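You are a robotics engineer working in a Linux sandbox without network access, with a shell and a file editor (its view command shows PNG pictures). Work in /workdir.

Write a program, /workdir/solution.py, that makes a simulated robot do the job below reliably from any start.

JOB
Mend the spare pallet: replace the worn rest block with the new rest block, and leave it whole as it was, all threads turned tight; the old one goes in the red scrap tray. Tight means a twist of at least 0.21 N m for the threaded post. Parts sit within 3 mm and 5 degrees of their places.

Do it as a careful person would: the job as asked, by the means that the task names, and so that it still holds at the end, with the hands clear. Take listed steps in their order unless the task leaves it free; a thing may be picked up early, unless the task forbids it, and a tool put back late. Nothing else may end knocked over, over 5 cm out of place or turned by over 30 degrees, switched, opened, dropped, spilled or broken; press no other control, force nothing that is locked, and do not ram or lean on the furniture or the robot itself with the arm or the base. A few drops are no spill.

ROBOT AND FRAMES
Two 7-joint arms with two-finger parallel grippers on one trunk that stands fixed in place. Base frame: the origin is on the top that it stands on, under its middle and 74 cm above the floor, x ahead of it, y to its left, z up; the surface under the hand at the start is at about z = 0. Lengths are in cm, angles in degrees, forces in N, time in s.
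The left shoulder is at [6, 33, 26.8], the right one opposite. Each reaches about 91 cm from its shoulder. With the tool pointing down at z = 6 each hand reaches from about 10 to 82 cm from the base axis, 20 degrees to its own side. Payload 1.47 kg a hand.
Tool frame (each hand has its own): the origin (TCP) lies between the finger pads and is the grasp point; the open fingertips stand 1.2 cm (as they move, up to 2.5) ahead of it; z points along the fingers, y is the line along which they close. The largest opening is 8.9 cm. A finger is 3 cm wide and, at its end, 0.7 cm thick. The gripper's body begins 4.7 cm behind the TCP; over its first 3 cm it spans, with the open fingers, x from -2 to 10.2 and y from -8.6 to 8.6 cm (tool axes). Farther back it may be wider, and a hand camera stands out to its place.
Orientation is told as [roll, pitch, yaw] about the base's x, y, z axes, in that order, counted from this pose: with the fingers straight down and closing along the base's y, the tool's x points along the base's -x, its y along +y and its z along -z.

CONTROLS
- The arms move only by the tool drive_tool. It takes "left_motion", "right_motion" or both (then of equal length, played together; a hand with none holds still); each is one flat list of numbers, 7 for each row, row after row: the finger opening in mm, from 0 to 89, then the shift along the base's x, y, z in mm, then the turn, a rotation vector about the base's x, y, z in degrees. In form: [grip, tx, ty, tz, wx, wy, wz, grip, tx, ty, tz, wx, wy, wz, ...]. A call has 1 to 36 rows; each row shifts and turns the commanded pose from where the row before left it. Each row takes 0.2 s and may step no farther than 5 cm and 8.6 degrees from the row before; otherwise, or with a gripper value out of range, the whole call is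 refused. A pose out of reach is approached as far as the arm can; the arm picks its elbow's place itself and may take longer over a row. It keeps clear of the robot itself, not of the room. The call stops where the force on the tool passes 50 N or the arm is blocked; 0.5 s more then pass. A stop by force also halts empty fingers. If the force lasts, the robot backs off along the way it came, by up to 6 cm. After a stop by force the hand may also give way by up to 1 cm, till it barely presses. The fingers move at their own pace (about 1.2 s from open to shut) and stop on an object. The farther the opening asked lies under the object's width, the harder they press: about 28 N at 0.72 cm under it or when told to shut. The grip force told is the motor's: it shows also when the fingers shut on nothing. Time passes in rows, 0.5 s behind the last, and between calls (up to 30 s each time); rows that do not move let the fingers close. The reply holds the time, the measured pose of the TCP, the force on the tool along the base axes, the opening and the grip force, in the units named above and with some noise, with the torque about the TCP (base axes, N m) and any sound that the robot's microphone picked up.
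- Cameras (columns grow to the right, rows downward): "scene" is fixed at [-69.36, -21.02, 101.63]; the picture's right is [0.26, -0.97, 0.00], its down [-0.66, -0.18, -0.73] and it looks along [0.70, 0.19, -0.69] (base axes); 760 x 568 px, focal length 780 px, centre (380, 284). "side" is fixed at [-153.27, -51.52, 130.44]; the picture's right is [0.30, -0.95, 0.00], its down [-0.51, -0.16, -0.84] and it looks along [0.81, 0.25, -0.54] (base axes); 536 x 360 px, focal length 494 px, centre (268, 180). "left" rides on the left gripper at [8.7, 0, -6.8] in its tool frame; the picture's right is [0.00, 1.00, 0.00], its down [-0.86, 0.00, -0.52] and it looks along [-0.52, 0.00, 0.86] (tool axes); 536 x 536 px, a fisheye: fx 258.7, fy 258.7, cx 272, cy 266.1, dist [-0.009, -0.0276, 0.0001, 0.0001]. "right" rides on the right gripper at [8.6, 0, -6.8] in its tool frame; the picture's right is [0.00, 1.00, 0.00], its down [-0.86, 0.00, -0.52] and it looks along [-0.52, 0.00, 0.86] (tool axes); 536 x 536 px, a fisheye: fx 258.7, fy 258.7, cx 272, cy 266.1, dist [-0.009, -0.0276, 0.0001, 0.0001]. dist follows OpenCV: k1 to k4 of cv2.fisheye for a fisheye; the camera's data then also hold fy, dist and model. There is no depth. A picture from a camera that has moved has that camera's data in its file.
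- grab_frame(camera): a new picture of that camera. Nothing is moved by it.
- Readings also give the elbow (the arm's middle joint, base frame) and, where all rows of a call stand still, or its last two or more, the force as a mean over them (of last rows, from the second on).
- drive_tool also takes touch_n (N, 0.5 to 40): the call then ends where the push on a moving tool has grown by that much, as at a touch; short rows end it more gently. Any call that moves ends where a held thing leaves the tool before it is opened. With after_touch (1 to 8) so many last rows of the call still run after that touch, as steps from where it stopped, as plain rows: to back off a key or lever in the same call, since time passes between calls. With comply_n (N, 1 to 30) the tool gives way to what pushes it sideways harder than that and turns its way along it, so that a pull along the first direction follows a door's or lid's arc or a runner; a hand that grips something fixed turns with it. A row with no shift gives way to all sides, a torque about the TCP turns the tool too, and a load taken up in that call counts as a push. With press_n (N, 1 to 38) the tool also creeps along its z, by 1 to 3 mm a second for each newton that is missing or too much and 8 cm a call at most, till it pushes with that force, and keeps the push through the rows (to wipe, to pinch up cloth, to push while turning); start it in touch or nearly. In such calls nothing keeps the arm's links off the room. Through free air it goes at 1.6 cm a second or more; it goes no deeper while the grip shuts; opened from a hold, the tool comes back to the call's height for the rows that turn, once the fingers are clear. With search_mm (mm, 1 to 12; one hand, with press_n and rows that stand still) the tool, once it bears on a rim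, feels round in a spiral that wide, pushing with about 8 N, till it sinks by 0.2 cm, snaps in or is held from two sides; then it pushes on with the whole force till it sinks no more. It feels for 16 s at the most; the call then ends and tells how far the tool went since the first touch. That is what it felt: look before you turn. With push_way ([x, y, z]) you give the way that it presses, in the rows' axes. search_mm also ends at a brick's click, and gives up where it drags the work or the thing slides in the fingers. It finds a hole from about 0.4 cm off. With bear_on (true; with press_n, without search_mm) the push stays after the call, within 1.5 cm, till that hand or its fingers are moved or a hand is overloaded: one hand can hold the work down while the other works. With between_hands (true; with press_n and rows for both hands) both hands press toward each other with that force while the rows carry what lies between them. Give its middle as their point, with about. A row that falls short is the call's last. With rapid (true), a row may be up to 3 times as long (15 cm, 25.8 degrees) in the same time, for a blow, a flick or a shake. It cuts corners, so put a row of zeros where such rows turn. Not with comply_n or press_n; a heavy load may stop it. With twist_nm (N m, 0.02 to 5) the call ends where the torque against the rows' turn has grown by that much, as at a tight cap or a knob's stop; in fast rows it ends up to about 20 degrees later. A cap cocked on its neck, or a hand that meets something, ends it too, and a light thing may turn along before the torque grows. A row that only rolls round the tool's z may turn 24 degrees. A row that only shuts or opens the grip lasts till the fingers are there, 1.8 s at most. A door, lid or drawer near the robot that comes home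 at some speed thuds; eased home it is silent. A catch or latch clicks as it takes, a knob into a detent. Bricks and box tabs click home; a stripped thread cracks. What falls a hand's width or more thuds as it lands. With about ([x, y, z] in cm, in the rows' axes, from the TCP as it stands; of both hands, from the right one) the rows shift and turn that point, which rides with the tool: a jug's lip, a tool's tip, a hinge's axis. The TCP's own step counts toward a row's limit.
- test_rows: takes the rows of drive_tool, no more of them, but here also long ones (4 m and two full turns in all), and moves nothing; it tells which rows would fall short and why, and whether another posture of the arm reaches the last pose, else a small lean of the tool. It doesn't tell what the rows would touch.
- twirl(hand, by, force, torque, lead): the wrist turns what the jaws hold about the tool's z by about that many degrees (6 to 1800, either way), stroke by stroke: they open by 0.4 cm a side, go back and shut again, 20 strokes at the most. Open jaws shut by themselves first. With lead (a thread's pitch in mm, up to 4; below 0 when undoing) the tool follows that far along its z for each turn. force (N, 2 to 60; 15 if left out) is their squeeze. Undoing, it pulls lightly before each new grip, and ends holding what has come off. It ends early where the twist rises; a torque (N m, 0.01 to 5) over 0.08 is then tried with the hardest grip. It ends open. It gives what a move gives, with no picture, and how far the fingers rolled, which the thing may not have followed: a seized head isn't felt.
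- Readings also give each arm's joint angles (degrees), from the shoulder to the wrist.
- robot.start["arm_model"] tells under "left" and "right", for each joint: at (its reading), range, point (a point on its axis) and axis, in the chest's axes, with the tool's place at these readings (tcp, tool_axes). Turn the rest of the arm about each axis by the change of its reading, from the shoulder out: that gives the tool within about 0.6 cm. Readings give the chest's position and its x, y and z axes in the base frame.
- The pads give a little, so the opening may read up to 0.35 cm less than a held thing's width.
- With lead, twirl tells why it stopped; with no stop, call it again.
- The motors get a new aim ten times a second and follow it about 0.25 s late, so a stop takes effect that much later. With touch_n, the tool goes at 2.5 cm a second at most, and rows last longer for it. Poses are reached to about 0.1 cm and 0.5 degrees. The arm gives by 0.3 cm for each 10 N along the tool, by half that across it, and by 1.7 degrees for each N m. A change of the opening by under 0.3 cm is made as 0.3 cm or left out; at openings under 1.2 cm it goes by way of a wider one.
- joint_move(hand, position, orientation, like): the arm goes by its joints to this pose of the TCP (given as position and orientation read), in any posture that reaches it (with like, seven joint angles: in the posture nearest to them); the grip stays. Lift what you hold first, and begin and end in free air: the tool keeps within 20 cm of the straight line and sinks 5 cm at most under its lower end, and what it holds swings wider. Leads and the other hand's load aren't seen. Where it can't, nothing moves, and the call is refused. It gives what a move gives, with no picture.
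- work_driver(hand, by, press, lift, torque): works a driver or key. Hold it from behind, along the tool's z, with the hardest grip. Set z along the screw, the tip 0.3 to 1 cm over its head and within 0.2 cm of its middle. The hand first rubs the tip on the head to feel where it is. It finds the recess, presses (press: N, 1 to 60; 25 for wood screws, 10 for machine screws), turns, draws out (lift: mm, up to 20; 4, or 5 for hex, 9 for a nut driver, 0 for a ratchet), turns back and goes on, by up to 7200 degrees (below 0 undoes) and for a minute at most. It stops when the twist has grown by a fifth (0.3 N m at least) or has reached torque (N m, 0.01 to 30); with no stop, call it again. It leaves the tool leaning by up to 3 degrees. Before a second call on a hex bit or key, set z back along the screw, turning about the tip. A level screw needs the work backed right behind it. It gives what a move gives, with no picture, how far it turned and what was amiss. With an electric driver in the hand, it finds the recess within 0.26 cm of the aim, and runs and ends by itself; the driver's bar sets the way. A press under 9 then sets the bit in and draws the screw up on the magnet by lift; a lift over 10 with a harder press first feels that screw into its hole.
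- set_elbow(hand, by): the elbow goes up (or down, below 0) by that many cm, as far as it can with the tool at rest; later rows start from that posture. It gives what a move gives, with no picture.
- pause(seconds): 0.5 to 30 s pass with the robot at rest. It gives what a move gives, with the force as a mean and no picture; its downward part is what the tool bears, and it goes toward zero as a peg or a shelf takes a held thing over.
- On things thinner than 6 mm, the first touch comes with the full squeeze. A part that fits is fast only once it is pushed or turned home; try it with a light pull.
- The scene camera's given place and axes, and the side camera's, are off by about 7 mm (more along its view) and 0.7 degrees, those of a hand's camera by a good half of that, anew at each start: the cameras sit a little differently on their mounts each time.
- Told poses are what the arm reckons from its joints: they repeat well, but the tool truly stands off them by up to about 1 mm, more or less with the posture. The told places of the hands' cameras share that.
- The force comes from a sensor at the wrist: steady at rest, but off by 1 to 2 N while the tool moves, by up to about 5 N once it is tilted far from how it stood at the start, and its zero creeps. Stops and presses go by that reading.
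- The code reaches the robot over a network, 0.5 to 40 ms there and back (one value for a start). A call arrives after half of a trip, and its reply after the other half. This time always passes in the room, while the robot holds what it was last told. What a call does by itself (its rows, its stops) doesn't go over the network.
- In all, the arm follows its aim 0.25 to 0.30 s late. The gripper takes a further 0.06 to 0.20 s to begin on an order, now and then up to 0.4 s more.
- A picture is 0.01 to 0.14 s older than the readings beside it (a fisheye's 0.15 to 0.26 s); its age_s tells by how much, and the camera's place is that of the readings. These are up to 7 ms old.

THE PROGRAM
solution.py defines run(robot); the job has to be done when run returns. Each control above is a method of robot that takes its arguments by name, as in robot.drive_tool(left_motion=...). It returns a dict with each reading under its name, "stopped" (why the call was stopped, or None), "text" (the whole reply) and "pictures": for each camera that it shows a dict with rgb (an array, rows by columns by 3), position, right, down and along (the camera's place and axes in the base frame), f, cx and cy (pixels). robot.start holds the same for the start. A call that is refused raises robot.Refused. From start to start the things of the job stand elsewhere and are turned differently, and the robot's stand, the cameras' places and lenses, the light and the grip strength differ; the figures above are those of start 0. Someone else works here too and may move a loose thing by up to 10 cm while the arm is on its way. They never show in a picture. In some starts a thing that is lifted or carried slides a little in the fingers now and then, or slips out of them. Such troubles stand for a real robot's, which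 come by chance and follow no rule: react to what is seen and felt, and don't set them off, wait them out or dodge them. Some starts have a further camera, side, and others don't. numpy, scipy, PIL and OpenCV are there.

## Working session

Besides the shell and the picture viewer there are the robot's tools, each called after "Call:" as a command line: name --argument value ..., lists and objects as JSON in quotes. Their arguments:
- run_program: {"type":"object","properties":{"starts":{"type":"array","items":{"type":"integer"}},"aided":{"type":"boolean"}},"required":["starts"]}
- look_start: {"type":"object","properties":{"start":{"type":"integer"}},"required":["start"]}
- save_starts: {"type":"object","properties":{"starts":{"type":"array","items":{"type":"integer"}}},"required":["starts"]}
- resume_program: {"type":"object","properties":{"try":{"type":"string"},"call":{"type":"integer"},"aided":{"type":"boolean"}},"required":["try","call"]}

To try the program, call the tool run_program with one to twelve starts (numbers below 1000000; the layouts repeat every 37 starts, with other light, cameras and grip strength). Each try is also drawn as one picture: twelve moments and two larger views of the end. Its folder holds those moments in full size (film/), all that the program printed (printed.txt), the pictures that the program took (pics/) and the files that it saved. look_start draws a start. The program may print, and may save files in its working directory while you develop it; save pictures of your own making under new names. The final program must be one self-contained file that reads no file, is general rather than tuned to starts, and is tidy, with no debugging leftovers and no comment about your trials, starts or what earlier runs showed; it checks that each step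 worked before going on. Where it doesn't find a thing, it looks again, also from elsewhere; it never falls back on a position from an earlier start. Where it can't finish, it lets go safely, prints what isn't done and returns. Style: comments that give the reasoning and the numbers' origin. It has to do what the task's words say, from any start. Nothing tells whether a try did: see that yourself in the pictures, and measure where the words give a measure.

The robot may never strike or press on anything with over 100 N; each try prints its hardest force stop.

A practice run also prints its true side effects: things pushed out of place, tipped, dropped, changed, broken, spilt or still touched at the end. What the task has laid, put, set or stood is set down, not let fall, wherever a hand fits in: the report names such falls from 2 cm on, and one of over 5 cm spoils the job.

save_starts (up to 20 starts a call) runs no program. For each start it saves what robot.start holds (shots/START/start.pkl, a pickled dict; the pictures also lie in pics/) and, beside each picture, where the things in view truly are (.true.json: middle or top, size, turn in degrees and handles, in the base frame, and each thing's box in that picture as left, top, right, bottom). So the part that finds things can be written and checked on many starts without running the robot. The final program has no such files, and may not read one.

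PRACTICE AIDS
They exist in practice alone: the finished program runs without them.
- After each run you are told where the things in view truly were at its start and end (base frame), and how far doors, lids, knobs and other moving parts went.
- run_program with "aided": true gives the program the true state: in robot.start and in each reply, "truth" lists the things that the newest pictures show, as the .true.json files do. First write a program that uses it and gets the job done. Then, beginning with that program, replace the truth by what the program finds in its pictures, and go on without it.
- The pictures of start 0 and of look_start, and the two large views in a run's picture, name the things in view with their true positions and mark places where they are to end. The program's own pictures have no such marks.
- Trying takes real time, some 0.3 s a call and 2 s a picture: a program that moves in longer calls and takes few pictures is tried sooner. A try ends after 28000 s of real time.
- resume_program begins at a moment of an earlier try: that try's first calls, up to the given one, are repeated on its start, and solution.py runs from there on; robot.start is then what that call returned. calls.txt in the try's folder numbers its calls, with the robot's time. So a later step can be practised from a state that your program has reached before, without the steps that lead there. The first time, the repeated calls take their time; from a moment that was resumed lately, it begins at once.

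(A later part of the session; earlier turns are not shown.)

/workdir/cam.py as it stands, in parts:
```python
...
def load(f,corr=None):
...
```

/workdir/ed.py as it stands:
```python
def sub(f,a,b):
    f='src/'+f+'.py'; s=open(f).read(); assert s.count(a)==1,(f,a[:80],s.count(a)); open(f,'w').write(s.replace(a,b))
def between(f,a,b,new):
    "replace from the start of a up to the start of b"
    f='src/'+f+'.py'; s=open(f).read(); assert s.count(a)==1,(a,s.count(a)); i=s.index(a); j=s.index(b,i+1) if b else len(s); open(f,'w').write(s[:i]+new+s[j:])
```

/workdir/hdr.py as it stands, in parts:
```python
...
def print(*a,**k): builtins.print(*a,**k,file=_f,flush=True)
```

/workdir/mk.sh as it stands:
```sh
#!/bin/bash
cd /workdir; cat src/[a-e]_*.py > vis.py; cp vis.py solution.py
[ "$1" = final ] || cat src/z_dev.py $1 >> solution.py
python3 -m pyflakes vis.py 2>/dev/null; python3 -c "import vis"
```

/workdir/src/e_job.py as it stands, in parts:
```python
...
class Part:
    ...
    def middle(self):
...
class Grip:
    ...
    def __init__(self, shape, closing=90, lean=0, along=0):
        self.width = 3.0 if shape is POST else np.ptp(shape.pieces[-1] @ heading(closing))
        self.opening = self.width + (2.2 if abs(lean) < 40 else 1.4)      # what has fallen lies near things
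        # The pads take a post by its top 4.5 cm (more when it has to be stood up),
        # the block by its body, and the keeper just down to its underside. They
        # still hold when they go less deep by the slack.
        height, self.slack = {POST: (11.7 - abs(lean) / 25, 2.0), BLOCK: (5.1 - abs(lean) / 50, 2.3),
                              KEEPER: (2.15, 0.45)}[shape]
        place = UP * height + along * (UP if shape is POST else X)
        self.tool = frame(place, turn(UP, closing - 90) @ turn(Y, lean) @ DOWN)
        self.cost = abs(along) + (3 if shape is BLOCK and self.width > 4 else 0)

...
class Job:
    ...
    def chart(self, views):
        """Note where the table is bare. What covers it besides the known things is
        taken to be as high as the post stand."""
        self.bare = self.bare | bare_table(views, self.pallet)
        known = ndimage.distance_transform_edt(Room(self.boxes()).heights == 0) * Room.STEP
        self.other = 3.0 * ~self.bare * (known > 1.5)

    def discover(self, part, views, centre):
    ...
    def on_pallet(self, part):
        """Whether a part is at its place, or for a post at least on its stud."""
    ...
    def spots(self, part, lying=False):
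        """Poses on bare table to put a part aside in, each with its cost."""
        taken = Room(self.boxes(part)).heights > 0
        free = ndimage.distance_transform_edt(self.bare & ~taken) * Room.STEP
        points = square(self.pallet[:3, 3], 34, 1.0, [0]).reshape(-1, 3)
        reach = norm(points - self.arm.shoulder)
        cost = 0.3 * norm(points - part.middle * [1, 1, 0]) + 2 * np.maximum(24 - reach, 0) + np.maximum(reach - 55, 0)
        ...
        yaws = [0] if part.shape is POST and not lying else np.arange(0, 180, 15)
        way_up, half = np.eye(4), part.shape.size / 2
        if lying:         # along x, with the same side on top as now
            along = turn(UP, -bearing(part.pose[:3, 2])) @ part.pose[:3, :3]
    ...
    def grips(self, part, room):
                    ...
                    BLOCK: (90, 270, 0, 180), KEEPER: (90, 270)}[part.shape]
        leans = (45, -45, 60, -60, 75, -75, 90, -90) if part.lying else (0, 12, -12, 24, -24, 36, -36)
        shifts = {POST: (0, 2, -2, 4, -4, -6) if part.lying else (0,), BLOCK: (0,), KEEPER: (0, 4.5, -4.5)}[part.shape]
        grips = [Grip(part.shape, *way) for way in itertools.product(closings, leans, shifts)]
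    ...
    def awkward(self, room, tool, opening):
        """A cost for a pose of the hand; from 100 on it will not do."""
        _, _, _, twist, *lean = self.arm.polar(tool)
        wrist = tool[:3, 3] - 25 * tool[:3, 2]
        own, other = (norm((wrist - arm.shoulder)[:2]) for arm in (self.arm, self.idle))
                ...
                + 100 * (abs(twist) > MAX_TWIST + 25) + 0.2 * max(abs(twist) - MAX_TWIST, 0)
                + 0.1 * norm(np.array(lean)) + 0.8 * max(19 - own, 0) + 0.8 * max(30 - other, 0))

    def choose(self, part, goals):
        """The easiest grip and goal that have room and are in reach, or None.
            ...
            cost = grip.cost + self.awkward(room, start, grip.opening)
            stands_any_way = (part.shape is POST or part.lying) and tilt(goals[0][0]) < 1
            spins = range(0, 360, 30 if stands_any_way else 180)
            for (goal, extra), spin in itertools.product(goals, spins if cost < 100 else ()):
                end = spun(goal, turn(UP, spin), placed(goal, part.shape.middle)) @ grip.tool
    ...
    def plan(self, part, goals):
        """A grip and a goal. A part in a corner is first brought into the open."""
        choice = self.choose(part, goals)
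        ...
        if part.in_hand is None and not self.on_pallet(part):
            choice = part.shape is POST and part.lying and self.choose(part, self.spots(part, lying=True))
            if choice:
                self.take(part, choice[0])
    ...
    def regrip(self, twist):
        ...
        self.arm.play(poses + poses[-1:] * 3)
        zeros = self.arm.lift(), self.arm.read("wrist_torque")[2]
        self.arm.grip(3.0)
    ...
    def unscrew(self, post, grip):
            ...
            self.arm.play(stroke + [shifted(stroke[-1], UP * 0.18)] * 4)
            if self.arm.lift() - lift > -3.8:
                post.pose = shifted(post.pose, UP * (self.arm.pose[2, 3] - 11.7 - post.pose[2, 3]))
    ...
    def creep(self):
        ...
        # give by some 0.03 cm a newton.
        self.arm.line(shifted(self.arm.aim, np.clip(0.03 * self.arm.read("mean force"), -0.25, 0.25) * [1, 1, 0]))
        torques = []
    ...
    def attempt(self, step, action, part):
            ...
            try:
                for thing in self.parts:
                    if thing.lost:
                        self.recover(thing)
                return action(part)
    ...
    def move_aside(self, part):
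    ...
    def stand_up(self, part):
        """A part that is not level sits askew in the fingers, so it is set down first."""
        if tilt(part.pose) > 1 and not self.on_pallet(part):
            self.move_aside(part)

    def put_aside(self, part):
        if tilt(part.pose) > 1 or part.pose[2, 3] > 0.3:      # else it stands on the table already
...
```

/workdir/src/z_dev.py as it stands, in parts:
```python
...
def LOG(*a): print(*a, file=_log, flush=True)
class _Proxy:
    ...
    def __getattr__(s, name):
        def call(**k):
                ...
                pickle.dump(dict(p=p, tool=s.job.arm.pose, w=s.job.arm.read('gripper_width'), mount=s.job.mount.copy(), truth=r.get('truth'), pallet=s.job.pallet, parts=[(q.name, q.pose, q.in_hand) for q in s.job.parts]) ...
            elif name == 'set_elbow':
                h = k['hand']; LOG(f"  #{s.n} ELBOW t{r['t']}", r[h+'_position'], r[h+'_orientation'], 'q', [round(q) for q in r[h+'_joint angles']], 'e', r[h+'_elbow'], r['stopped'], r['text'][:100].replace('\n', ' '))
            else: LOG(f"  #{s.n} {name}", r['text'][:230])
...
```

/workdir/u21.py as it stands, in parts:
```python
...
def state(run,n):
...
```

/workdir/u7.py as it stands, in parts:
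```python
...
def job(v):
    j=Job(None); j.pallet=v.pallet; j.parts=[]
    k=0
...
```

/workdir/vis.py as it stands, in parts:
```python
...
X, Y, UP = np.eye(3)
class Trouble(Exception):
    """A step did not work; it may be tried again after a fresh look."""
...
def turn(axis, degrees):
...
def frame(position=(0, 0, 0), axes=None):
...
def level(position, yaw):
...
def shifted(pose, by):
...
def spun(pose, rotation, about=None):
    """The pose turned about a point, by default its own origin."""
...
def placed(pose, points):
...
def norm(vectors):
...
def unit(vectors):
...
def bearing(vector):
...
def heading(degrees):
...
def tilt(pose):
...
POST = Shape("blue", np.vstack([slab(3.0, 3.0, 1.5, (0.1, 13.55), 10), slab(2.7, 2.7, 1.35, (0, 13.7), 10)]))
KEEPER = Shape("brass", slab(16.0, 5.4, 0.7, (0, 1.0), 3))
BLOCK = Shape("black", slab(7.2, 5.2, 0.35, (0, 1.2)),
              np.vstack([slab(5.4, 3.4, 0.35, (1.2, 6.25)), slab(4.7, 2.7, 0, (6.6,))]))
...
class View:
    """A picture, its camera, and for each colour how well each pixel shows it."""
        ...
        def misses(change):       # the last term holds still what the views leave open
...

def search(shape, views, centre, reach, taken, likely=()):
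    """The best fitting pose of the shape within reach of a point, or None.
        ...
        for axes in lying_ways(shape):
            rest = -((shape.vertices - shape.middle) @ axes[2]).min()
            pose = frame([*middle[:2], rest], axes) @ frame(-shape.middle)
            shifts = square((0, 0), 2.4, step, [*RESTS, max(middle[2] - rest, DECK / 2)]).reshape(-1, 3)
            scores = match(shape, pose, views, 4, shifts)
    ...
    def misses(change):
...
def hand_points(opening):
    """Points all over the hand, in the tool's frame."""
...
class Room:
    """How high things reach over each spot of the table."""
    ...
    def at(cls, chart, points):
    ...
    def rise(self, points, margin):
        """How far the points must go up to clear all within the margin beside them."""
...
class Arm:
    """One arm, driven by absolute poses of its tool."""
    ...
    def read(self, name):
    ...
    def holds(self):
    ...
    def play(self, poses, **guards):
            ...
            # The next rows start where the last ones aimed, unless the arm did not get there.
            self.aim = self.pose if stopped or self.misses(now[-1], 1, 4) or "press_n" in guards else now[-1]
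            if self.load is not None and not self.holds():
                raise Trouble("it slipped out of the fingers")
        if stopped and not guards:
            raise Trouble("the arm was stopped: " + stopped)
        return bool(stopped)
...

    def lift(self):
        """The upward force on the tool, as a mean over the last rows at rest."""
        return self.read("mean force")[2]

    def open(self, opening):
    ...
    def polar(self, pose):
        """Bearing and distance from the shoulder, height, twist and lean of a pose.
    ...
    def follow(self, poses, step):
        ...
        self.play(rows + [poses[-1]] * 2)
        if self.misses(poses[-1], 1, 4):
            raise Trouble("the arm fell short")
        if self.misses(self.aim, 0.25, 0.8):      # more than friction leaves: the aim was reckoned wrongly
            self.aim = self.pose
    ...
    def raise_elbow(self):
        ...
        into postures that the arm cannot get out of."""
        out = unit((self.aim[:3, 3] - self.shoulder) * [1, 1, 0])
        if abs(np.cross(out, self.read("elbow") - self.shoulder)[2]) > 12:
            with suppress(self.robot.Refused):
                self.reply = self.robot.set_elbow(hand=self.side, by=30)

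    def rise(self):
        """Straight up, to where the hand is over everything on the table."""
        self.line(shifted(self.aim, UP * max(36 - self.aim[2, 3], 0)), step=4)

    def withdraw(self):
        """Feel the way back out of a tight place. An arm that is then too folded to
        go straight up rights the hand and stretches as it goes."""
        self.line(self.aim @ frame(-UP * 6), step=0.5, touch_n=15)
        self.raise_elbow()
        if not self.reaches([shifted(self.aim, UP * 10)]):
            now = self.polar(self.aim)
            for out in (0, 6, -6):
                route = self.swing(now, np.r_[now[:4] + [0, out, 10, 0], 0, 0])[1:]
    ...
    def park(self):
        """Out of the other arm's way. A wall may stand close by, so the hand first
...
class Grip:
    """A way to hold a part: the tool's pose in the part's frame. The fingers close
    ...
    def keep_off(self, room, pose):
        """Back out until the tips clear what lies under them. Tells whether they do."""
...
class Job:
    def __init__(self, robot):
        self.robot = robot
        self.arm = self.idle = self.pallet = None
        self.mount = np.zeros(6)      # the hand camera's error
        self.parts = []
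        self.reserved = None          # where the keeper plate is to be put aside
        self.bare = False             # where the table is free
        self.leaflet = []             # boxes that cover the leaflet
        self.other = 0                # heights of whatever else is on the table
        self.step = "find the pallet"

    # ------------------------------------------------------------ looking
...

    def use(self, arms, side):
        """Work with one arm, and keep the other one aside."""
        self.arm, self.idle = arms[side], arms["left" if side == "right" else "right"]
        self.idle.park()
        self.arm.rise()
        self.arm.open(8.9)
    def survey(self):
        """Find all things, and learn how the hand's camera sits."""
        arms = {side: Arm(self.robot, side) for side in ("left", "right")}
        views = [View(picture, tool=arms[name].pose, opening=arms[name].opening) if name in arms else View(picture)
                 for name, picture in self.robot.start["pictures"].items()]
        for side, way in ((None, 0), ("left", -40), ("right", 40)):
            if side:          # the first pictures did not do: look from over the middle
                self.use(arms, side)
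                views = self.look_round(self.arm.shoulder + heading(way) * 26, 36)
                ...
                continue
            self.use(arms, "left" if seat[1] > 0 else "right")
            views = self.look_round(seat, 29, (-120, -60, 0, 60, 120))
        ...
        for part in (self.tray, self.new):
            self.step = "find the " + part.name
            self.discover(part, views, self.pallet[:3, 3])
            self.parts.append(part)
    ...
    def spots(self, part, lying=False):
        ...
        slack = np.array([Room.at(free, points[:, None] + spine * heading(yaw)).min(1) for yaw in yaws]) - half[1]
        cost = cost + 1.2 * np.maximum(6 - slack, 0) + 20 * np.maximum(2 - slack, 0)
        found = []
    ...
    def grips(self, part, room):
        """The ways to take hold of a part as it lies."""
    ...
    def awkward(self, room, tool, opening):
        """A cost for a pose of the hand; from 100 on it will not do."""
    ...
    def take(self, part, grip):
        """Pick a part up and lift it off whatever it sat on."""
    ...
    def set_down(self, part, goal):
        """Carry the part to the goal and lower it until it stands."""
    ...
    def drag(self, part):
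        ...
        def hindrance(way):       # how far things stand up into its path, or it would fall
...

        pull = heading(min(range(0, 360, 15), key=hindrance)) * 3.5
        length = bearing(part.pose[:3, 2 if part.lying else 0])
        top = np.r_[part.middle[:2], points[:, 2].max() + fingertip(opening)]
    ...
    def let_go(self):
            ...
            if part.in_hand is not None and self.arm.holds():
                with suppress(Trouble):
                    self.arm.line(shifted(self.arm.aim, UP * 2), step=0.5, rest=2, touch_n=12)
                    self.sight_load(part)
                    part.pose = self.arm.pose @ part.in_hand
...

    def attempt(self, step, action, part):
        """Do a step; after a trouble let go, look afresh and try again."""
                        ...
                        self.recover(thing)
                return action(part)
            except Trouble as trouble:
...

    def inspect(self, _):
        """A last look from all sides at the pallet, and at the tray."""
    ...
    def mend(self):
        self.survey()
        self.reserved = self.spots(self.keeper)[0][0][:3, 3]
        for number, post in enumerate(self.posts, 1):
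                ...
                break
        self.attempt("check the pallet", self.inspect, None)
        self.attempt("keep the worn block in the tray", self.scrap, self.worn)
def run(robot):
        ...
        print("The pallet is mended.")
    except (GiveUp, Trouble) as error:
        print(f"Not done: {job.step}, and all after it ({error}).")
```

View /workdir/v/a.png

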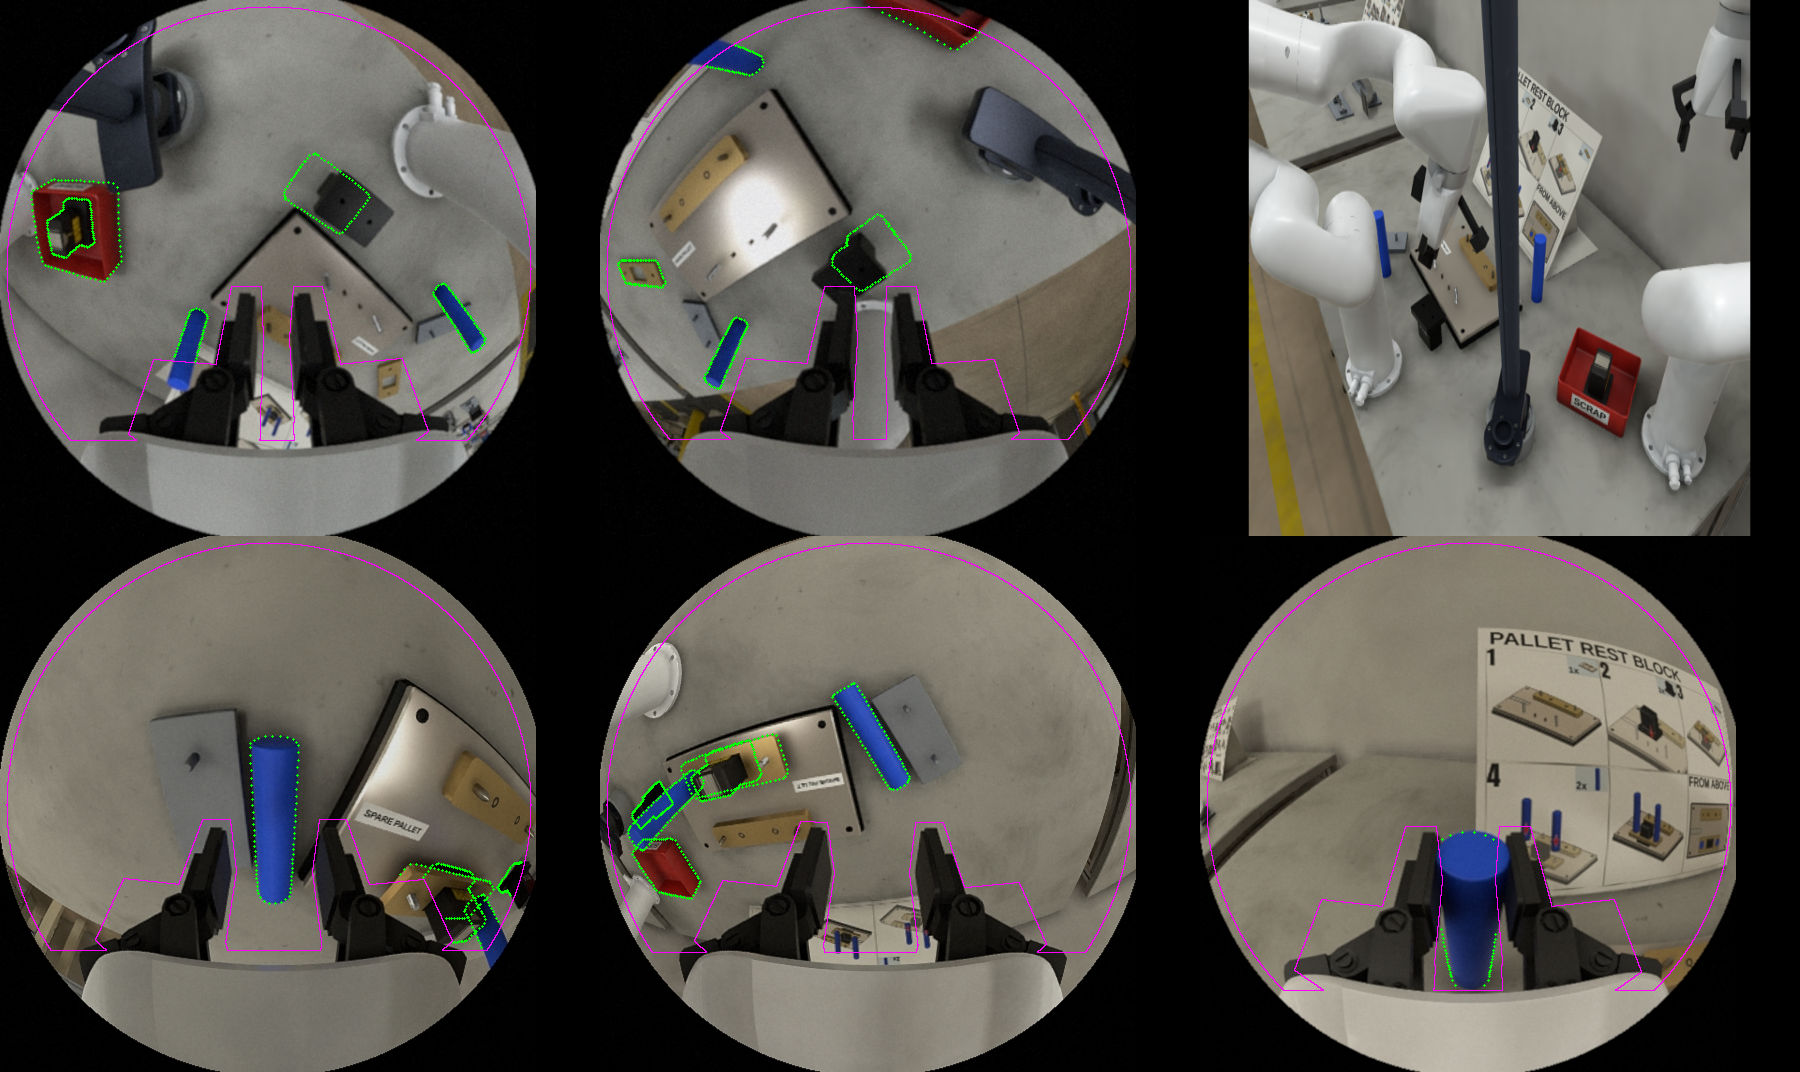

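```bash
cd /workdir && awk '/^  #/{n=substr($1,2)+0} n>=222 && n<=262' runs/027_start71/log.txt | grep -v 'test_rows\|picture\|drift' | sed -e 's/, / /g; s/  */ /g; s/ F \[.* q / q /; s/None t:.*//' | cut -c1-150; echo; python3 - <<'E'
import glob,re,numpy as np
# range of joint 5 / joint 6 with the tool upright in all logs; first flip
for f in sorted(glob.glob('/workdir/runs/02[3-7]*/log.txt')):
    Q=[list(map(int,m.group(1).split(','))) for l in open(f) if (m:=re.search(r' q \[([^\]]*)\]',l))]
    Q=np.array(Q)
    if np.abs(Q[:,4]).max()>45 or Q[:,5].min()<10: print(f[14:27],Q[:,4].min(),Q[:,4].max(),Q[:,5].min(),Q[-1])
E
```

```text
< choose <new block [21.16 3.15 0. ]y11.3t0.0> = (<grip w3.4 [0. 0. 4.86] lean12 c0.0> [23.3 25.11 2.4 ]y90.2t0.0) 
> take <new block [21.16 3.15 0. ]y11.3t0.0> <grip w3.4 [0. 0. 4.86] lean12 c0.0>
 #233 t333.1 n1 [51.93 1.78 14.06] [0.7 -12.0 179.3] q [-118 -35 140 90 29 75 14] e [18 17 48] 
 #235 t338.4 n23 [19.33 2.75 13.73] [0.0 -12.2 11.3] q [-74 24 147 153 -33 51 -72] e [11 40 55] 
< confirm <new block [21.06 2.98 0. ]y11.8t0.0> = 0.20 
 #237 t339.2 n1 [19.68 2.63 11.74] [0.1 -12.2 11.8] q [-75 20 147 154 -32 46 -72] e [10 38 56] 
 #238 t343.2 n17 touch_n=5 [21.04 2.96 4.84] [0.0 -12.2 11.8] q [-74 5 139 157 -33 29 -73] e [9 31 56] 
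< confirm <new block [20.99 2.99 0. ]y11.8t0.0> = 0.07 
 #240 t345.1 n3 [21.04 2.96 4.85] [0.0 -12.2 11.8] q [-74 5 139 157 -33 29 -73] e [9 31 56] 
 #241 t346.5 n4 touch_n=12 [20.94 2.95 6.35] [0.0 -12.2 11.8] q [-73 9 140 156 -34 33 -72] e [9 33 56] 
< take <new block [20.99 2.99 0. ]y11.8t0.0 hand [1.06 0.04 4.73]y-180.0t167.8> = None 
> fit_on <new block [20.99 2.99 0. ]y11.8t0.0 hand [1.06 0.04 4.73]y-180.0t167.8> [23.3 25.11 2.4 ]y90.2t0.0
 #243 t349.5 n12 [30.22 9.53 10.97] [3.3 -10.5 30.9] q [-85 18 134 151 -33 49 -75] e [10 38 56] 
DROP put the new 0.5 [29.9 9.7 6.13]y31.6t3.7
 #244 t351.5 n2 [30.37 9.39 11.24] [3.1 -10.6 31.1] q [-85 18 134 150 -33 49 -75] e [10 38 56] 
TROUBLE it slipped out of the fingers
!! fit_on it slipped out of the fingers
> let_go
 #245 t353.1 n1 [30.39 9.39 11.19] [2.9 -10.5 31.2] q [-84 18 134 151 -33 49 -74] e [10 38 56] 
 #246 t356.1 n12 touch_n=15 [29.44 8.85 16.59] [3.8 -10.8 31.0] q [-85 25 139 146 -31 62 -74] e [10 42 55] 
< let_go = None 
> recover <new block [30.07 9.55 6.4 ]y31.7t3.4 LOST>
 #249 t357.8 n5 [30.23 9.65 23.72] [0.5 -0.1 25.7] q [-84 37 137 139 -26 72 -87] e [11 47 53] 
 #250 ELBOW t359.1 [30.23 9.64 23.72] [0.6 -0.1 25.7] q [-114 28 161 140 -10 67 -102] e [3.8 42.09 55.12] 
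 #253 t363.0 n16 [30.25 9.49 23.98] [0.2 -0.3 135.9] q [-106 29 154 140 -13 68 12] e [5 44 55] 
 #256 t366.9 n16 [30.25 9.54 23.97] [0.2 -0.3 -114.0] q [-106 30 154 140 -13 68 122] e [5 44 55] 
< fit_pallet = [23.3 25.13 2.4 ]y-89.9t0.0 
< check_pallet = None pallet [23.3 25.11 2.4 ]y-89.8t0.0 
< search = [29.45 10.14 2.17]y31.7t31.8 cpu1.7
TRUTH [29.43 8.4 4.97] new [29.4 8.3 5.0]y-148.0t31 keep[33.2 54.0 0.5]y-90.0t0 thre[17.1 58.1 6.9]y4.0t0 thre[35.2 -1.9 6.9]y-118.0t0 worn[50.1 1.7 3
< recover <new block [29.45 10.14 2.17]y31.7t31.8> = None cpu2.1
< choose <new block [29.45 10.14 2.17]y31.7t31.8> = (<grip w5.4 [0. 0. 4.38] lean36 c3.0> [21.3 1.11 0. ]y0.0t0.0) 
> take <new block [29.45 10.14 2.17]y31.7t31.8> <grip w5.4 [0. 0. 4.38] lean36 c3.0>
 #260 t370.5 n1 [30.25 9.54 23.96] [0.2 -0.3 -114.0] q [-106 30 154 140 -13 68 122] e [5 44 55] 
 #262 t374.9 n19 [26.28 7.67 14.31] [-18.8 9.1 119.1] q [-80 34 141 158 -52 54 39] e [12 45 53] 

023_start25/l -38 50 37 [ 18 -62 -27 155 -23  84 -83]
023_start26/l -127 32 27 [  3 -56 -27 144 -22  89  47]
023_start27/l -40 44 8 [ 66  45  31 103 -39 117  -4]
023_start29/l -67 46 39 [ 87 -55  -7 156  -6  78 117]
023_start30/l -81 36 27 [119 -73 -74 132 -66  90 119]
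023_start31/l -47 11 57 [-47 -48  15 135  11  92  96]
024_start24/l -48 36 27 [-38 -64  28 148  25  93  77]
024_start33/l -91 48 20 [ 81 -78 -36 145 -36 106 -59]
024_start35/l -44 74 24 [ 126   72 -146  146   33  101   65]
024_start36/l -92 42 18 [-62  90 143 141 -45 120 -44]
024_start62/l -81 38 20 [ 81 -78 -36 145 -36 106 -59]
025_start65/l -121 38 32 [-19 -57  18 149  15  87  90]
025_start66/l -103 27 20 [ 40 -42 -62 181 -92  44 108]
025_start68/l -82 30 35 [ 89 -75 -35 146 -34 103 -62]
025_start69/l -68 36 30 [-17 -57  17 149  14  87  92]
025_start70/l -120 47 20 [ 79 -77 -35 145 -36 105 -60]
026_start66/l -66 57 20 [ 31 -36 -23 156 -15  60 -50]
026_start71/l -78 79 15 [-76 -12 146 114  -6  78 -28]
026_start72/l -56 77 22 [  8 -54   1 149   0  84 109]
026_start73/l -38 52 19 [ 46 -52 -13 148 -10  84 -98]
027_start66/l -66 55 20 [  39  -51   -9  148   -7   83 -102]
027_start71/l -175 52 -76 [  64   14 -139  121 -170  -69  162]
027_start74/l -165 26 -85 [ 120   68 -120  150 -126  -84  174]
027_start75/l -123 45 20 [  14  -54   -3  149   -2   84 -106]
027_start76/l -60 39 27 [ 63 -53   6 161  -5  89 -31]
027_start78/l -38 56 16 [  39  -50   -8  147   -6   83 -102]
027_start79/l -54 85 30 [ 15 -50   8 148   6  83 103]
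```

```bash
cd /workdir && python3 - <<'E'
import pickle,glob,re,numpy as np
s=pickle.load(open(sorted(glob.glob('shots/*/start.pkl'))[0],'rb'))
for j in s['arm_model']['left']['joints'] if 'joints' in s['arm_model']['left'] else s['arm_model']['left']: print(j)
for f in sorted(glob.glob('/workdir/runs/02[4-7]*/log.txt')):
    L=[l for l in open(f) if ' q [' in l]
    Q=np.array([list(map(int,re.search(r' q \[([^\]]*)\]',l).group(1).split(','))) for l in L])
    E=np.array([list(map(float,m.group(1).split(','))) for l in L if (m:=re.search(r' e \[([^\]]*)\]',l))] or [[0,0,0]])
    print(f[14:25],'j1',Q[:,0].min(),Q[:,0].max(),'j2',Q[:,1].min(),Q[:,1].max(),'j3',Q[:,2].min(),Q[:,2].max(),'ez',E[:,2].min(), 'lean',sum('leant' in l for l in L))
E
awk '/^  #/{n=substr($1,2)+0} n>=262 && n<=285' runs/027_start71/log.txt | grep ' q ' | sed -e 's/, / /g; s/  */ /g; s/ F \[.* q / q /; s/None t:.*//' | cut -c1-150
```

```text
at
range
point
axis
slides
tcp
tool_axes
024_start20 j1 -61 77 j2 -81 28 j3 -51 37 ez 0 lean 0
024_start24 j1 -63 61 j2 -78 32 j3 -68 40 ez 0 lean 0
024_start27 j1 -59 66 j2 -78 27 j3 -52 44 ez 0 lean 0
024_start32 j1 -59 73 j2 -78 30 j3 -37 37 ez 0 lean 0
024_start33 j1 -45 151 j2 -100 7 j3 -90 78 ez 0 lean 0
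024_start35 j1 -56 164 j2 -77 102 j3 -153 36 ez 0 lean 0
024_start36 j1 -139 66 j2 -70 101 j3 -43 161 ez 0 lean 0
024_start62 j1 -55 137 j2 -100 5 j3 -90 83 ez 0 lean 0
025_start65 j1 -63 122 j2 -101 24 j3 -121 38 ez 0 lean 0
025_start66 j1 -30 130 j2 -101 7 j3 -89 48 ez 0 lean 0
025_start67 j1 -54 80 j2 -80 28 j3 -67 43 ez 0 lean 0
025_start68 j1 -42 153 j2 -101 15 j3 -112 51 ez 0 lean 4
025_start69 j1 -61 109 j2 -91 31 j3 -109 37 ez 0 lean 0
025_start70 j1 -50 96 j2 -98 10 j3 -51 65 ez 0 lean 0
026_start66 j1 -56 129 j2 -88 13 j3 -65 82 ez 31.0 lean 0
026_start71 j1 -102 170 j2 -90 52 j3 -128 163 ez 30.0 lean 0
026_start72 j1 -53 175 j2 -86 102 j3 -173 45 ez 24.0 lean 0
026_start73 j1 -53 89 j2 -83 8 j3 -41 78 ez 34.0 lean 0
027_start66 j1 -43 130 j2 -82 54 j3 -66 66 ez 34.0 lean 0
027_start71 j1 -172 154 j2 -86 57 j3 -146 163 ez 32.0 lean 0
027_start74 j1 -62 174 j2 -109 68 j3 -163 35 ez 15.0 lean 5
027_start75 j1 -57 123 j2 -115 43 j3 -86 67 ez 15.0 lean 0
027_start76 j1 -48 136 j2 -94 29 j3 -61 92 ez 28.0 lean 0
027_start77 j1 -54 54 j2 -61 9 j3 -42 34 ez 45.0 lean 0
027_start78 j1 -50 107 j2 -84 10 j3 -47 63 ez 33.0 lean 0
027_start79 j1 -59 115 j2 -79 31 j3 -77 54 ez 35.0 lean 0
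 #262 t374.9 n19 [26.28 7.67 14.31] [-18.8 9.1 119.1] q [-80 34 141 158 -52 54 39] e [12 45 53] 
 #264 t375.8 n1 [26.95 7.74 12.44] [-18.8 9.1 118.7] q [-80 31 138 159 -55 50 40] e [12 44 54] 
 #265 t379.8 n17 touch_n=5 [29.53 7.84 5.83] [-18.7 9.1 118.6] q [-77 11 126 159 -63 28 45] e [11 34 56] 
 #267 t381.6 n3 [29.52 7.8 5.85] [-18.7 9.2 118.6] q [-77 11 126 159 -63 28 45] e [11 35 56] 
 #268 t383.0 n4 touch_n=12 [29.54 7.77 7.4] [-18.7 9.2 118.7] q [-80 15 130 159 -61 33 42] e [11 37 56] 
 #270 t385.7 n10 [21.45 1.04 5.89] [1.0 35.4 91.9] q [-109 -11 144 166 -65 -38 15] e [12 25 55] 
 #272 t386.7 n1 [21.33 1.01 5.95] [1.0 35.4 91.3] q [-109 -10 144 165 -66 -38 16] e [12 25 55] 
 #273 t388.8 n11 touch_n=3 [21.41 0.98 4.42] [1.0 35.4 91.4] q [-108 -16 144 165 -61 -42 12] e [13 22 54] STOP row 8 (left hand): the force on the too
 #274 t389.9 n1 [21.38 1.03 4.4] [1.0 35.4 91.4] q [-108 -16 144 165 -61 -42 12] e [13 22 54] 
 #275 t392.3 n9 [21.43 6.27 11.75] [1.0 35.4 91.4] q [-115 11 137 162 -114 -28 52] e [8 36 56] 
 #280 t393.8 n1 [21.43 6.26 11.74] [1.0 35.4 91.3] q [-115 11 137 162 -114 -28 52] e [8 36 56] 
 #282 t397.3 n14 [21.25 1.18 14.12] [-0.2 -0.1 0.4] q [-77 -16 134 117 -165 -52 50] e [7 21 54] 
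 #284 t398.1 n1 [21.42 1.31 12.08] [-0.1 -0.1 0.4] q [-78 -18 134 119 -163 -49 47] e [7 20 53] 
 #285 t402.1 n17 touch_n=5 [21.39 1.27 5.07] [-0.2 -0.1 0.4] q [-83 -26 138 122 -153 -40 37] e [8 16 51] 
```

```bash
cd /workdir && python3 -c "
import pickle,glob
s=pickle.load(open(sorted(glob.glob('shots/*/start.pkl'))[0],'rb')); print(s['arm_model']['left']['range'])"
cat > e1.py <<'E'
from ed import *
sub('d_arm','''            self.aim = self.pose if stopped or self.misses(now[-1], 1, 4) or "press_n" in guards else now[-1]
            if self.load is not None and not self.holds():
                raise Trouble("it slipped out of the fingers")
''','''            strayed = stopped or "press_n" in guards
            short = not strayed and self.misses(now[-1], 1, 4)
            self.aim = self.pose if strayed or short else now[-1]
            if self.load is not None and not self.holds():
                raise Trouble("it slipped out of the fingers")
            if short:
                raise Trouble("the arm fell short")
''')
sub('d_arm','''        if stopped and not guards:
''','''        if stopped and (not guards or "blocked" in stopped):
''')
sub('d_arm','''        if self.misses(poses[-1], 1, 4):
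            raise Trouble("the arm fell short")
''','')
sub('d_arm','''    def lift(self):
        """The upward force on the tool, as a mean over the last rows at rest."""
        return self.read("mean force")[2]
''','''    def force(self):
        """The force on the tool, as a mean if the last rows were at rest."""
        return self.read("mean force" if f"{self.side}_mean force" in self.reply else "force")
''')
sub('e_job','zeros = self.arm.lift(), ','zeros = self.arm.force()[2], ')
sub('e_job','if self.arm.lift() - lift','if self.arm.force()[2] - lift')
sub('e_job','self.arm.read("mean force")','self.arm.force()')
sub('d_arm','''        out = unit((self.aim[:3, 3] - self.shoulder) * [1, 1, 0])
        if abs(np.cross(out, self.read("elbow") - self.shoulder)[2]) > 12:
            with suppress(self.robot.Refused):
                self.reply = self.robot.set_elbow(hand=self.side, by=30)
''','''        out = unit((self.aim[:3, 3] - self.shoulder) * [1, 1, 0])
        if abs(np.cross(out, self.read("elbow") - self.shoulder)[2]) > 12:
            with suppress(self.robot.Refused):
                self.reply = self.robot.set_elbow(hand=self.side, by=30)

    def unwind(self):
        """Go back to the plain posture if the shoulder or, after a leaning grip, the
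        wrist has flipped over: those leave no room for a full stroke."""
        joints = self.read("joint angles")
        if abs(joints[2]) > 120 or abs(joints[4]) > 90 or joints[5] < 0:
            self.rise()
            ahead = self.shoulder + X * 28 + UP * 42
            with suppress(self.robot.Refused):
                self.reply = self.robot.joint_move(hand=self.side, position=ahead.tolist(), orientation=[0, 0, 180],
                                                   like=[0, -40, 0, 120, 0, 100, 0])
                self.aim = self.pose
''')
sub('e_job','''            try:
                for thing in self.parts:
''','''            try:
                self.arm.unwind()
                for thing in self.parts:
''')
sub('e_job','''        if tilt(part.pose) > 1 and not self.on_pallet(part):
            self.move_aside(part)
''','''        if tilt(part.pose) > 1 and not self.on_pallet(part):
            self.move_aside(part)
            self.arm.unwind()
''')
sub('e_job','''        self.other = 3.0 * ~self.bare * (known > 1.5)
''','''        self.other = 3.0 * ~self.bare * ((known > 1.5) | (self.other > 0))
''')
sub('e_job','''+ 0.1 * norm(np.array(lean)) + 0.8''','''+ 0.1 * lean + 2 * (lean / 45) ** 2 + 0.8''')
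sub('e_job','''        _, _, _, twist, *lean = self.arm.polar(tool)
''','''        twist, lean = self.arm.polar(tool)[3], 180 - tilt(tool)
''')
# a block on its head
sub('e_job','''        self.width = 3.0 if shape is POST else np.ptp(shape.pieces[-1] @ heading(closing))
''','''        from_below = abs(lean) > 90           # a block on its head is taken by its flange
        self.width = 3.0 if shape is POST else np.ptp(shape.pieces[0 if from_below else -1] @ heading(closing))
''')
sub('e_job','''        place = UP * height + along''','''        if from_below:
            height, self.slack = 0.8, 1.0
        place = UP * height + along''')
sub('e_job','''        leans = (45, -45, 60, -60, 75, -75, 90, -90) if part.lying else (0, 12, -12, 24, -24, 36, -36)
''','''        leans = (125, 140, 155) if tilt(part.pose) > 140 else (45, 60, 75, 90) if part.lying else (0, 12, 24, 36)
        leans = sorted({lean * side for lean in leans for side in (1, -1)}, key=abs)
''')
between('e_job','''        way_up, half = np.eye(4), part.shape.size / 2
''','''        spine = ''','''        way_up = np.eye(4)
        if lying:         # along x, with the same side on top as now; a block on its head goes on its end
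            along = turn(UP, -bearing(part.pose[:3, 2])) @ part.pose[:3, :3]
            along = turn(Y, (90 if part.shape is POST else 100) - tilt(part.pose)) @ along
            way_up = resting(part.shape, turn(Y, 100) if tilt(part.pose) > 140 else along)
        half = np.ptp(placed(way_up, part.shape.vertices), axis=0) / 2
''')
sub('e_job','''            stands_any_way = (part.shape is POST or part.lying) and tilt(goals[0][0]) < 1
            spins = range(0, 360, 30 if stands_any_way else 180)
''','''            any_way_round = tilt(goals[0][0]) < 1 if part.shape is POST else part.lying
            spins = range(0, 360, 30 if any_way_round else 180)
''')
sub('e_job','''            choice = part.shape is POST and part.lying and self.choose(part, self.spots(part, lying=True))
''','''            choice = part.shape is not KEEPER and part.lying and self.choose(part, self.spots(part, lying=True))
''')
sub('e_job','''"""A grip and a goal. A part in a corner is first brought into the open."""''','''"""A grip and a goal. A part in a corner is first brought into the open, and
        a block on its head is first laid on its end."""''')
sub('b_vis','''def search(shape, views''','''def resting(shape, axes):
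    """The pose in which the shape, so turned, lies on the table over the origin."""
    return frame(-UP * ((shape.vertices - shape.middle) @ axes[2]).min(), axes) @ frame(-shape.middle)


def search(shape, views''')
sub('b_vis','''            rest = -((shape.vertices - shape.middle) @ axes[2]).min()
            pose = frame([*middle[:2], rest], axes) @ frame(-shape.middle)
''','''            pose = shifted(resting(shape, axes), middle * [1, 1, 0])
            rest = placed(pose, shape.middle)[2]
''')
sub('z_dev',"elif name == 'set_elbow':","elif name in ('set_elbow', 'joint_move'):")
sub('z_dev',"ELBOW t{r['t']}","{'ELBOW' if name == 'set_elbow' else 'JOINT'} t{r['t']}")
E
python3 e1.py; ./mk.sh; grep -n "other" src/e_job.py | grep self.other; grep -h "STOP" runs/02[4-7]*/log.txt | sed 's/.*STOP //; s/row [0-9]*//' | cut -c1-75 | sort | uniq -c
```

```text
[[-175.0, 175.0], [-116.0, 118.0], [-175.0, 175.0], [-3.0, 181.0], [-175.0, 175.0], [-95.0, 178.0], [-175.0, 175.0]]
79:        self.other = 0                # heights of whatever else is on the table
124:        return Room(self.boxes(without), self.other)
180:        self.other = 3.0 * ~self.bare * ((known > 1.5) | (self.other > 0))
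      3  (left hand): it sank and bears again, or is held from two sides; the comm 
      2  (left hand): the arm was blocked (forearm on something outside); the comm 
      2  (left hand): the arm was blocked; the commanded pose is now the measured  
     36  (left hand): the force on the tool changed by as much as was asked; the 
    101  (left hand): the force on the tool changed by as much as was asked; the c
      2  (left hand): the held thing left the tool; the commanded pose is now the
      1  (left hand): the held thing left the tool; the commanded pose is now the  
     35  (left hand): the torque grew by the amount asked; the commanded pose is n
      4  (right hand): it sank and bears again, or is held from two sides; the com 
     11  (right hand): the force on the tool changed by as much as was asked; the
     77  (right hand): the force on the tool changed by as much as was asked; the 
      2  (right hand): the held thing left the tool; the commanded pose is now the
     32  (right hand): the torque grew by the amount asked; the commanded pose is 
```

```bash
cd /workdir && cat > e1.py <<'E'
from ed import *
sub('d_arm','''        if stopped and (not guards or "blocked" in stopped):
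''','''        if stopped and not guards:
''')
sub('e_job','''        self.arm = self.idle = self.pallet = None
''','''        self.arm, self.idle = Arm(robot, "left"), Arm(robot, "right")
        self.pallet = None
''')
between('e_job','''    def use(self, arms, side):
''','''        self.idle.park()
''','''    def use(self, side):
        """Work with one arm, and keep the other one aside."""
        if self.arm.side != side:
            self.arm, self.idle = self.idle, self.arm
''')
between('e_job','''        arms = {side: Arm(self.robot, side) for side in ("left", "right")}
''','''        for side, way in ((None, 0)''','''        self.parts = []
        hands = {side: Arm(self.robot, side) for side in ("left", "right")}       # as they stood at the start
        views = [View(picture, tool=hands[name].pose, opening=hands[name].opening) if name in hands else View(picture)
                 for name, picture in self.robot.start["pictures"].items()]
''')
sub('e_job','self.use(arms, side)','self.use(side)')
sub('e_job','self.use(arms, "left" if','self.use("left" if')
sub('e_job','''            self.step = "find the " + part.name
''','')
sub('e_job','''        self.step = "find the pallet"
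''','''        self.step = None              # what is being done
''')
sub('e_job','def attempt(self, step, action, part):','def attempt(self, step, action, *parts):')
sub('e_job','return action(part)','return action(*parts)')
sub('e_job','def inspect(self, _):','def inspect(self):')
sub('e_job','self.inspect, None)','self.inspect)')
sub('e_job','''        self.survey()
        self.reserved''','''        self.attempt("find the things", self.survey)
        self.reserved''')
sub('e_job','''        print(f"Not done: {job.step}, and all after it ({error}).")''','''        with suppress(Trouble):
            job.arm.rise()
        print(f"Not done: {job.step}, and all after it ({error}).")''')
sub('e_job','except (GiveUp, Trouble) as error:','except GiveUp as error:')
E
python3 e1.py; sed -i 's/j=Job(None); /j=Job.__new__(Job); j.mount=np.zeros(6); j.reserved=None; j.bare=False; j.leaflet=[]; j.other=0; /' u7.py; ./mk.sh; python3 - <<'E'
import os; os.chdir('/workdir'); import sys; sys.path.insert(0,'.')
from u21 import *
for n in sorted(glob.glob('runs/027_start76/p*.pkl'))[-13::3]:
    j=state('027_start76',int(n[-7:-4])); q=j.new; t=time.time()
    c=j.choose(q,j.spots(q)); c2=j.choose(q,j.spots(q,lying=True)); print(F(q.pose),c,c2 and (F(q.pose@c2[0].tool),c2[0].width,F(c2[1]),F(c2[1]@c2[0].tool)),time.time()-t)
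    if c2:
        q.pose=c2[1]; c=j.choose(q,j.spots(q)); print('   then',c and (F(q.pose@c[0].tool),c[0].width,F(c[1]@c[0].tool)))
E
```

```text
[10.42  9.64  6.67]y53.4t177.8 None None 0.6183812618255615
[10.42  9.64  6.67]y53.4t177.8 None None 0.6012704372406006
[ 7.98 11.98  6.59]y53.4t175.9 None None 0.8514304161071777
[ 8.7  14.41  6.65]y53.6t178.3 None None 0.9178435802459717
[10.51 17.24  6.6 ]y53.7t178.2 None ('[10.53 17.22  5.8 ]y-125.5t155.3', np.float64(5.200000000000001), '[17.49  2.16  3.75]y60.0t100.0', '[17.09  1.47  3.61]y-120.0t125.0') 0.868018627166748
   then None
```

```bash
cd /workdir && cat > u22.py <<'E'
from u21 import *
j=state('027_start76',int(sorted(glob.glob('runs/027_start76/p*.pkl'))[-13][-7:-4])); q=j.new
def why(q,goals):
    room=j.room(q); G=j.grips(q,room); print('grips',len(G))
    for g in G:
        T=q.pose@g.tool; P=placed(T,hand_points(g.opening)); r=Room.at(room.padded[0],P)-P[:,2]; i=r.argmax()
        a=j.awkward(room,T,g.opening)
        best=min((j.awkward(room,spun(goal,turn(UP,s),placed(goal,q.shape.middle))@g.tool,g.opening) for goal,_ in goals for s in range(0,360,30)))
        print(f"w{g.width:.1f} lean{180-tilt(T):.0f} tw{j.arm.polar(T)[3]:.0f} a{a:.0f} end{best:.0f}",hand_points(g.opening)[i],P[i],round(r[i],1))
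why(q,j.spots(q,lying=True))
q.pose=j.spots(q,lying=True)[0][0]; print(F(q.pose)); why(q,j.spots(q))
print([ (n.name,F(n.pose)) for n in j.parts])
E
python3 u22.py
```

```text
grips 24
w5.2 lean55 tw134 a115 end5 [ -4.5   -2.75 -10.67] [1.43 2.23 8.25] 51.8
w5.2 lean55 tw132 a114 end132 [10.4  0.6 -5. ] [17.07 17.2   0.19] 2.2
w5.2 lean40 tw132 a13 end126 [10.4  0.6 -5. ] [17.66 18.17  2.98] -0.6
w5.2 lean40 tw133 a110 end14 [ -4.5   -2.75 -10.67] [ 1.95  3.12 11.09] 48.9
w5.2 lean25 tw133 a107 end108 [ -4.5   -2.75 -16.  ] [ 1.43  2.89 18.41] 41.6
w5.2 lean25 tw132 a9 end121 [ 1.5  -4.1   1.96] [ 7.53 12.43  3.3 ] -3.3
w5.2 lean55 tw-48 a10 end132 [-1.5   4.1   1.96] [ 6.77 11.4   3.37] -3.4
w5.2 lean55 tw-46 a111 end4 [10.4  1.8 -5. ] [3.16 2.46 0.2 ] 59.8
w5.2 lean40 tw-47 a106 end6 [10.4  1.8 -5. ] [2.42 1.64 3.  ] 57.0
w5.2 lean40 tw-48 a8 end127 [-1.5   4.1   1.96] [ 7.15 11.91  3.25] -3.3
w5.2 lean25 tw-48 a6 end122 [10.4 -1.8 -5. ] [ 7.29  2.91 14.89] -2.9
w5.2 lean25 tw-47 a104 end9 [10.4  1.8 -5. ] [2.12 1.43 5.99] 54.0
w7.2 lean53 tw-137 a113 end115 [-1.8 -7.3 -2. ] [8.25 2.16 5.68] 6.3
w7.2 lean57 tw-137 a116 end115 [10.4  1.8 -5. ] [ 3.59 16.91 -0.17] 0.2
w7.2 lean42 tw-137 a21 end115 [10.4  1.8 -5. ] [ 2.62 17.65  2.58] -2.6
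w7.2 lean38 tw-137 a110 end115 [-1.8 -7.3 -2. ] [8.22 2.18 6.38] 5.6
w7.2 lean23 tw-137 a108 end115 [-1.8 -7.3 -2. ] [8.05 2.31 7.05] 5.0
w7.2 lean27 tw-137 a18 end115 [1.5  5.1  1.32] [12.89 14.15  3.98] -4.0
w7.2 lean57 tw43 a19 end115 [-1.5  -5.1   1.32] [13.71 13.54  3.87] -3.9
w7.2 lean53 tw43 a108 end115 [ 1.8  7.3 -2. ] [8.25 2.16 5.68] 6.3
w7.2 lean38 tw43 a106 end115 [ 1.8  7.3 -2. ] [8.22 2.18 6.38] 5.6
w7.2 lean42 tw43 a17 end115 [-1.5  -5.1   1.32] [13.29 13.85  3.86] -3.9
w7.2 lean27 tw43 a13 end115 [-1.5  -5.1   1.32] [12.89 14.15  3.98] -4.0
w7.2 lean23 tw43 a103 end115 [ 1.8  7.3 -2. ] [8.05 2.31 7.05] 5.0
[12.16  7.04  3.75]y-45.0t100.0
grips 16
w3.4 lean145 tw37 a139 end7 [ -4.5  -5.5 -24. ] [  6.    20.98 -19.22] 19.2
w3.4 lean55 tw37 a16 end10 [-1.5   2.4   2.32] [8.27 7.54 0.47] -0.5
w3.4 lean40 tw37 a13 end110 [-1.5   2.4   2.32] [7.99 7.82 0.34] -0.3
w3.4 lean160 tw37 a143 end11 [ -4.5  -5.5 -24. ] [ 10.52  16.46 -21.02] 21.0
w3.4 lean175 tw36 a148 end22 [ -4.5  -5.5 -24. ] [ 15.23  11.75 -21.17] 21.2
w3.4 lean25 tw36 a13 end113 [-1.5   2.4   2.32] [7.69 8.12 0.4 ] -0.4
w3.4 lean10 tw36 a101 end117 [ 4.   6.5 -4.7] [7.47 2.54 8.5 ] 3.5
w3.4 lean170 tw36 a146 end117 [  4.5  -5.5 -24. ] [ 13.56  13.42 -21.24] 21.2
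w3.4 lean55 tw-143 a119 end7 [10.4 -1.8 -5. ] [ 0.85 15.81 -2.63] 2.6
w3.4 lean145 tw-143 a145 end10 [  4.5  -5.5 -24. ] [ -1.78  13.21 -19.22] 19.2
w3.4 lean160 tw-143 a149 end110 [  4.5  -5.5 -24. ] [  2.74   8.68 -21.02] 21.0
w3.4 lean40 tw-143 a19 end11 [10.4 -1.8 -5. ] [ 0.26 16.39  0.22] -0.2
w3.4 lean25 tw-144 a15 end22 [ 1.5  -2.4   2.32] [7.69 8.12 0.4 ] -0.4
w3.4 lean175 tw-144 a155 end113 [  4.5  -5.5 -24. ] [  7.45   3.97 -21.17] 21.2
w3.4 lean170 tw-144 a153 end117 [ -4.5  -5.5 -24. ] [  5.79   5.64 -21.24] 21.2
w3.4 lean10 tw-144 a16 end117 [ 1.5  -2.4   2.32] [7.4  8.4  0.64] -0.6
[('post', '[28.84 40.23  0.  ]y-149.9t0.0'), ('post', '[30.71 -1.44  0.  ]y120.2t0.0'), ('keeper plate', '[54.56 36.24  0.  ]y15.1t0.0'), ('worn block', '[ 11.95 -17.71   0.4 ]y164.7t0.0'), ('scrap tray', '[ 12.11 -17.71   0.  ]y74.4t0.0'), ('new block', '[12.16  7.04  3.75]y-45.0t100.0')]
```

```bash
cd /workdir && cat > e1.py <<'E'
from ed import *
sub('e_job','''        cost = cost + 1.2 * np.maximum(6 - slack, 0) + 20''','''        wanted = 12 if lying else 6       # a leaning hand needs more room
        cost = cost + 1.2 * np.maximum(wanted - slack, 0) + 20''')
sub('e_job','''        pull = heading(min(range(0, 360, 15), key=hindrance)) * 3.5
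''','''        to_open = unit(self.spots(part, part.lying)[0][0][:3, 3] - part.middle)
        pull = heading(min(range(0, 360, 15), key=lambda way: hindrance(way) - 0.02 * heading(way) @ to_open)) * 3.5
''')
E
python3 e1.py; cat > x_head.py <<'E'

_put_on0=Job.put_on
def _put_on(self, part):
    if part is self.new and not hasattr(self,'_flipped'):
        self._flipped=True
        for leans,axes in (((45,55),turn(Y,100)),((125,140),turn(Y,180))):
            self.grips=lambda p,room: [g for g in (Grip(BLOCK,c,l*s) for c in (90,270) for l in leans for s in (1,-1)) if g.keep_off(room,p.pose)]
            goals=[(level(g[:3,3],y)@resting(BLOCK,axes),c) for g,c in self.spots(part) for y in (0,45,90,135)]
            c=self.choose(part,goals); del self.grips
            self.take(part,c[0]); self.set_down(part,c[1]); self.arm.unwind()
        part.lost=True; LOG('DROP on head'); raise Trouble('on its head')
    return _put_on0(self,part)
Job.put_on=_put_on
E
./mk.sh x_head.py
```

```text
(no output)
```

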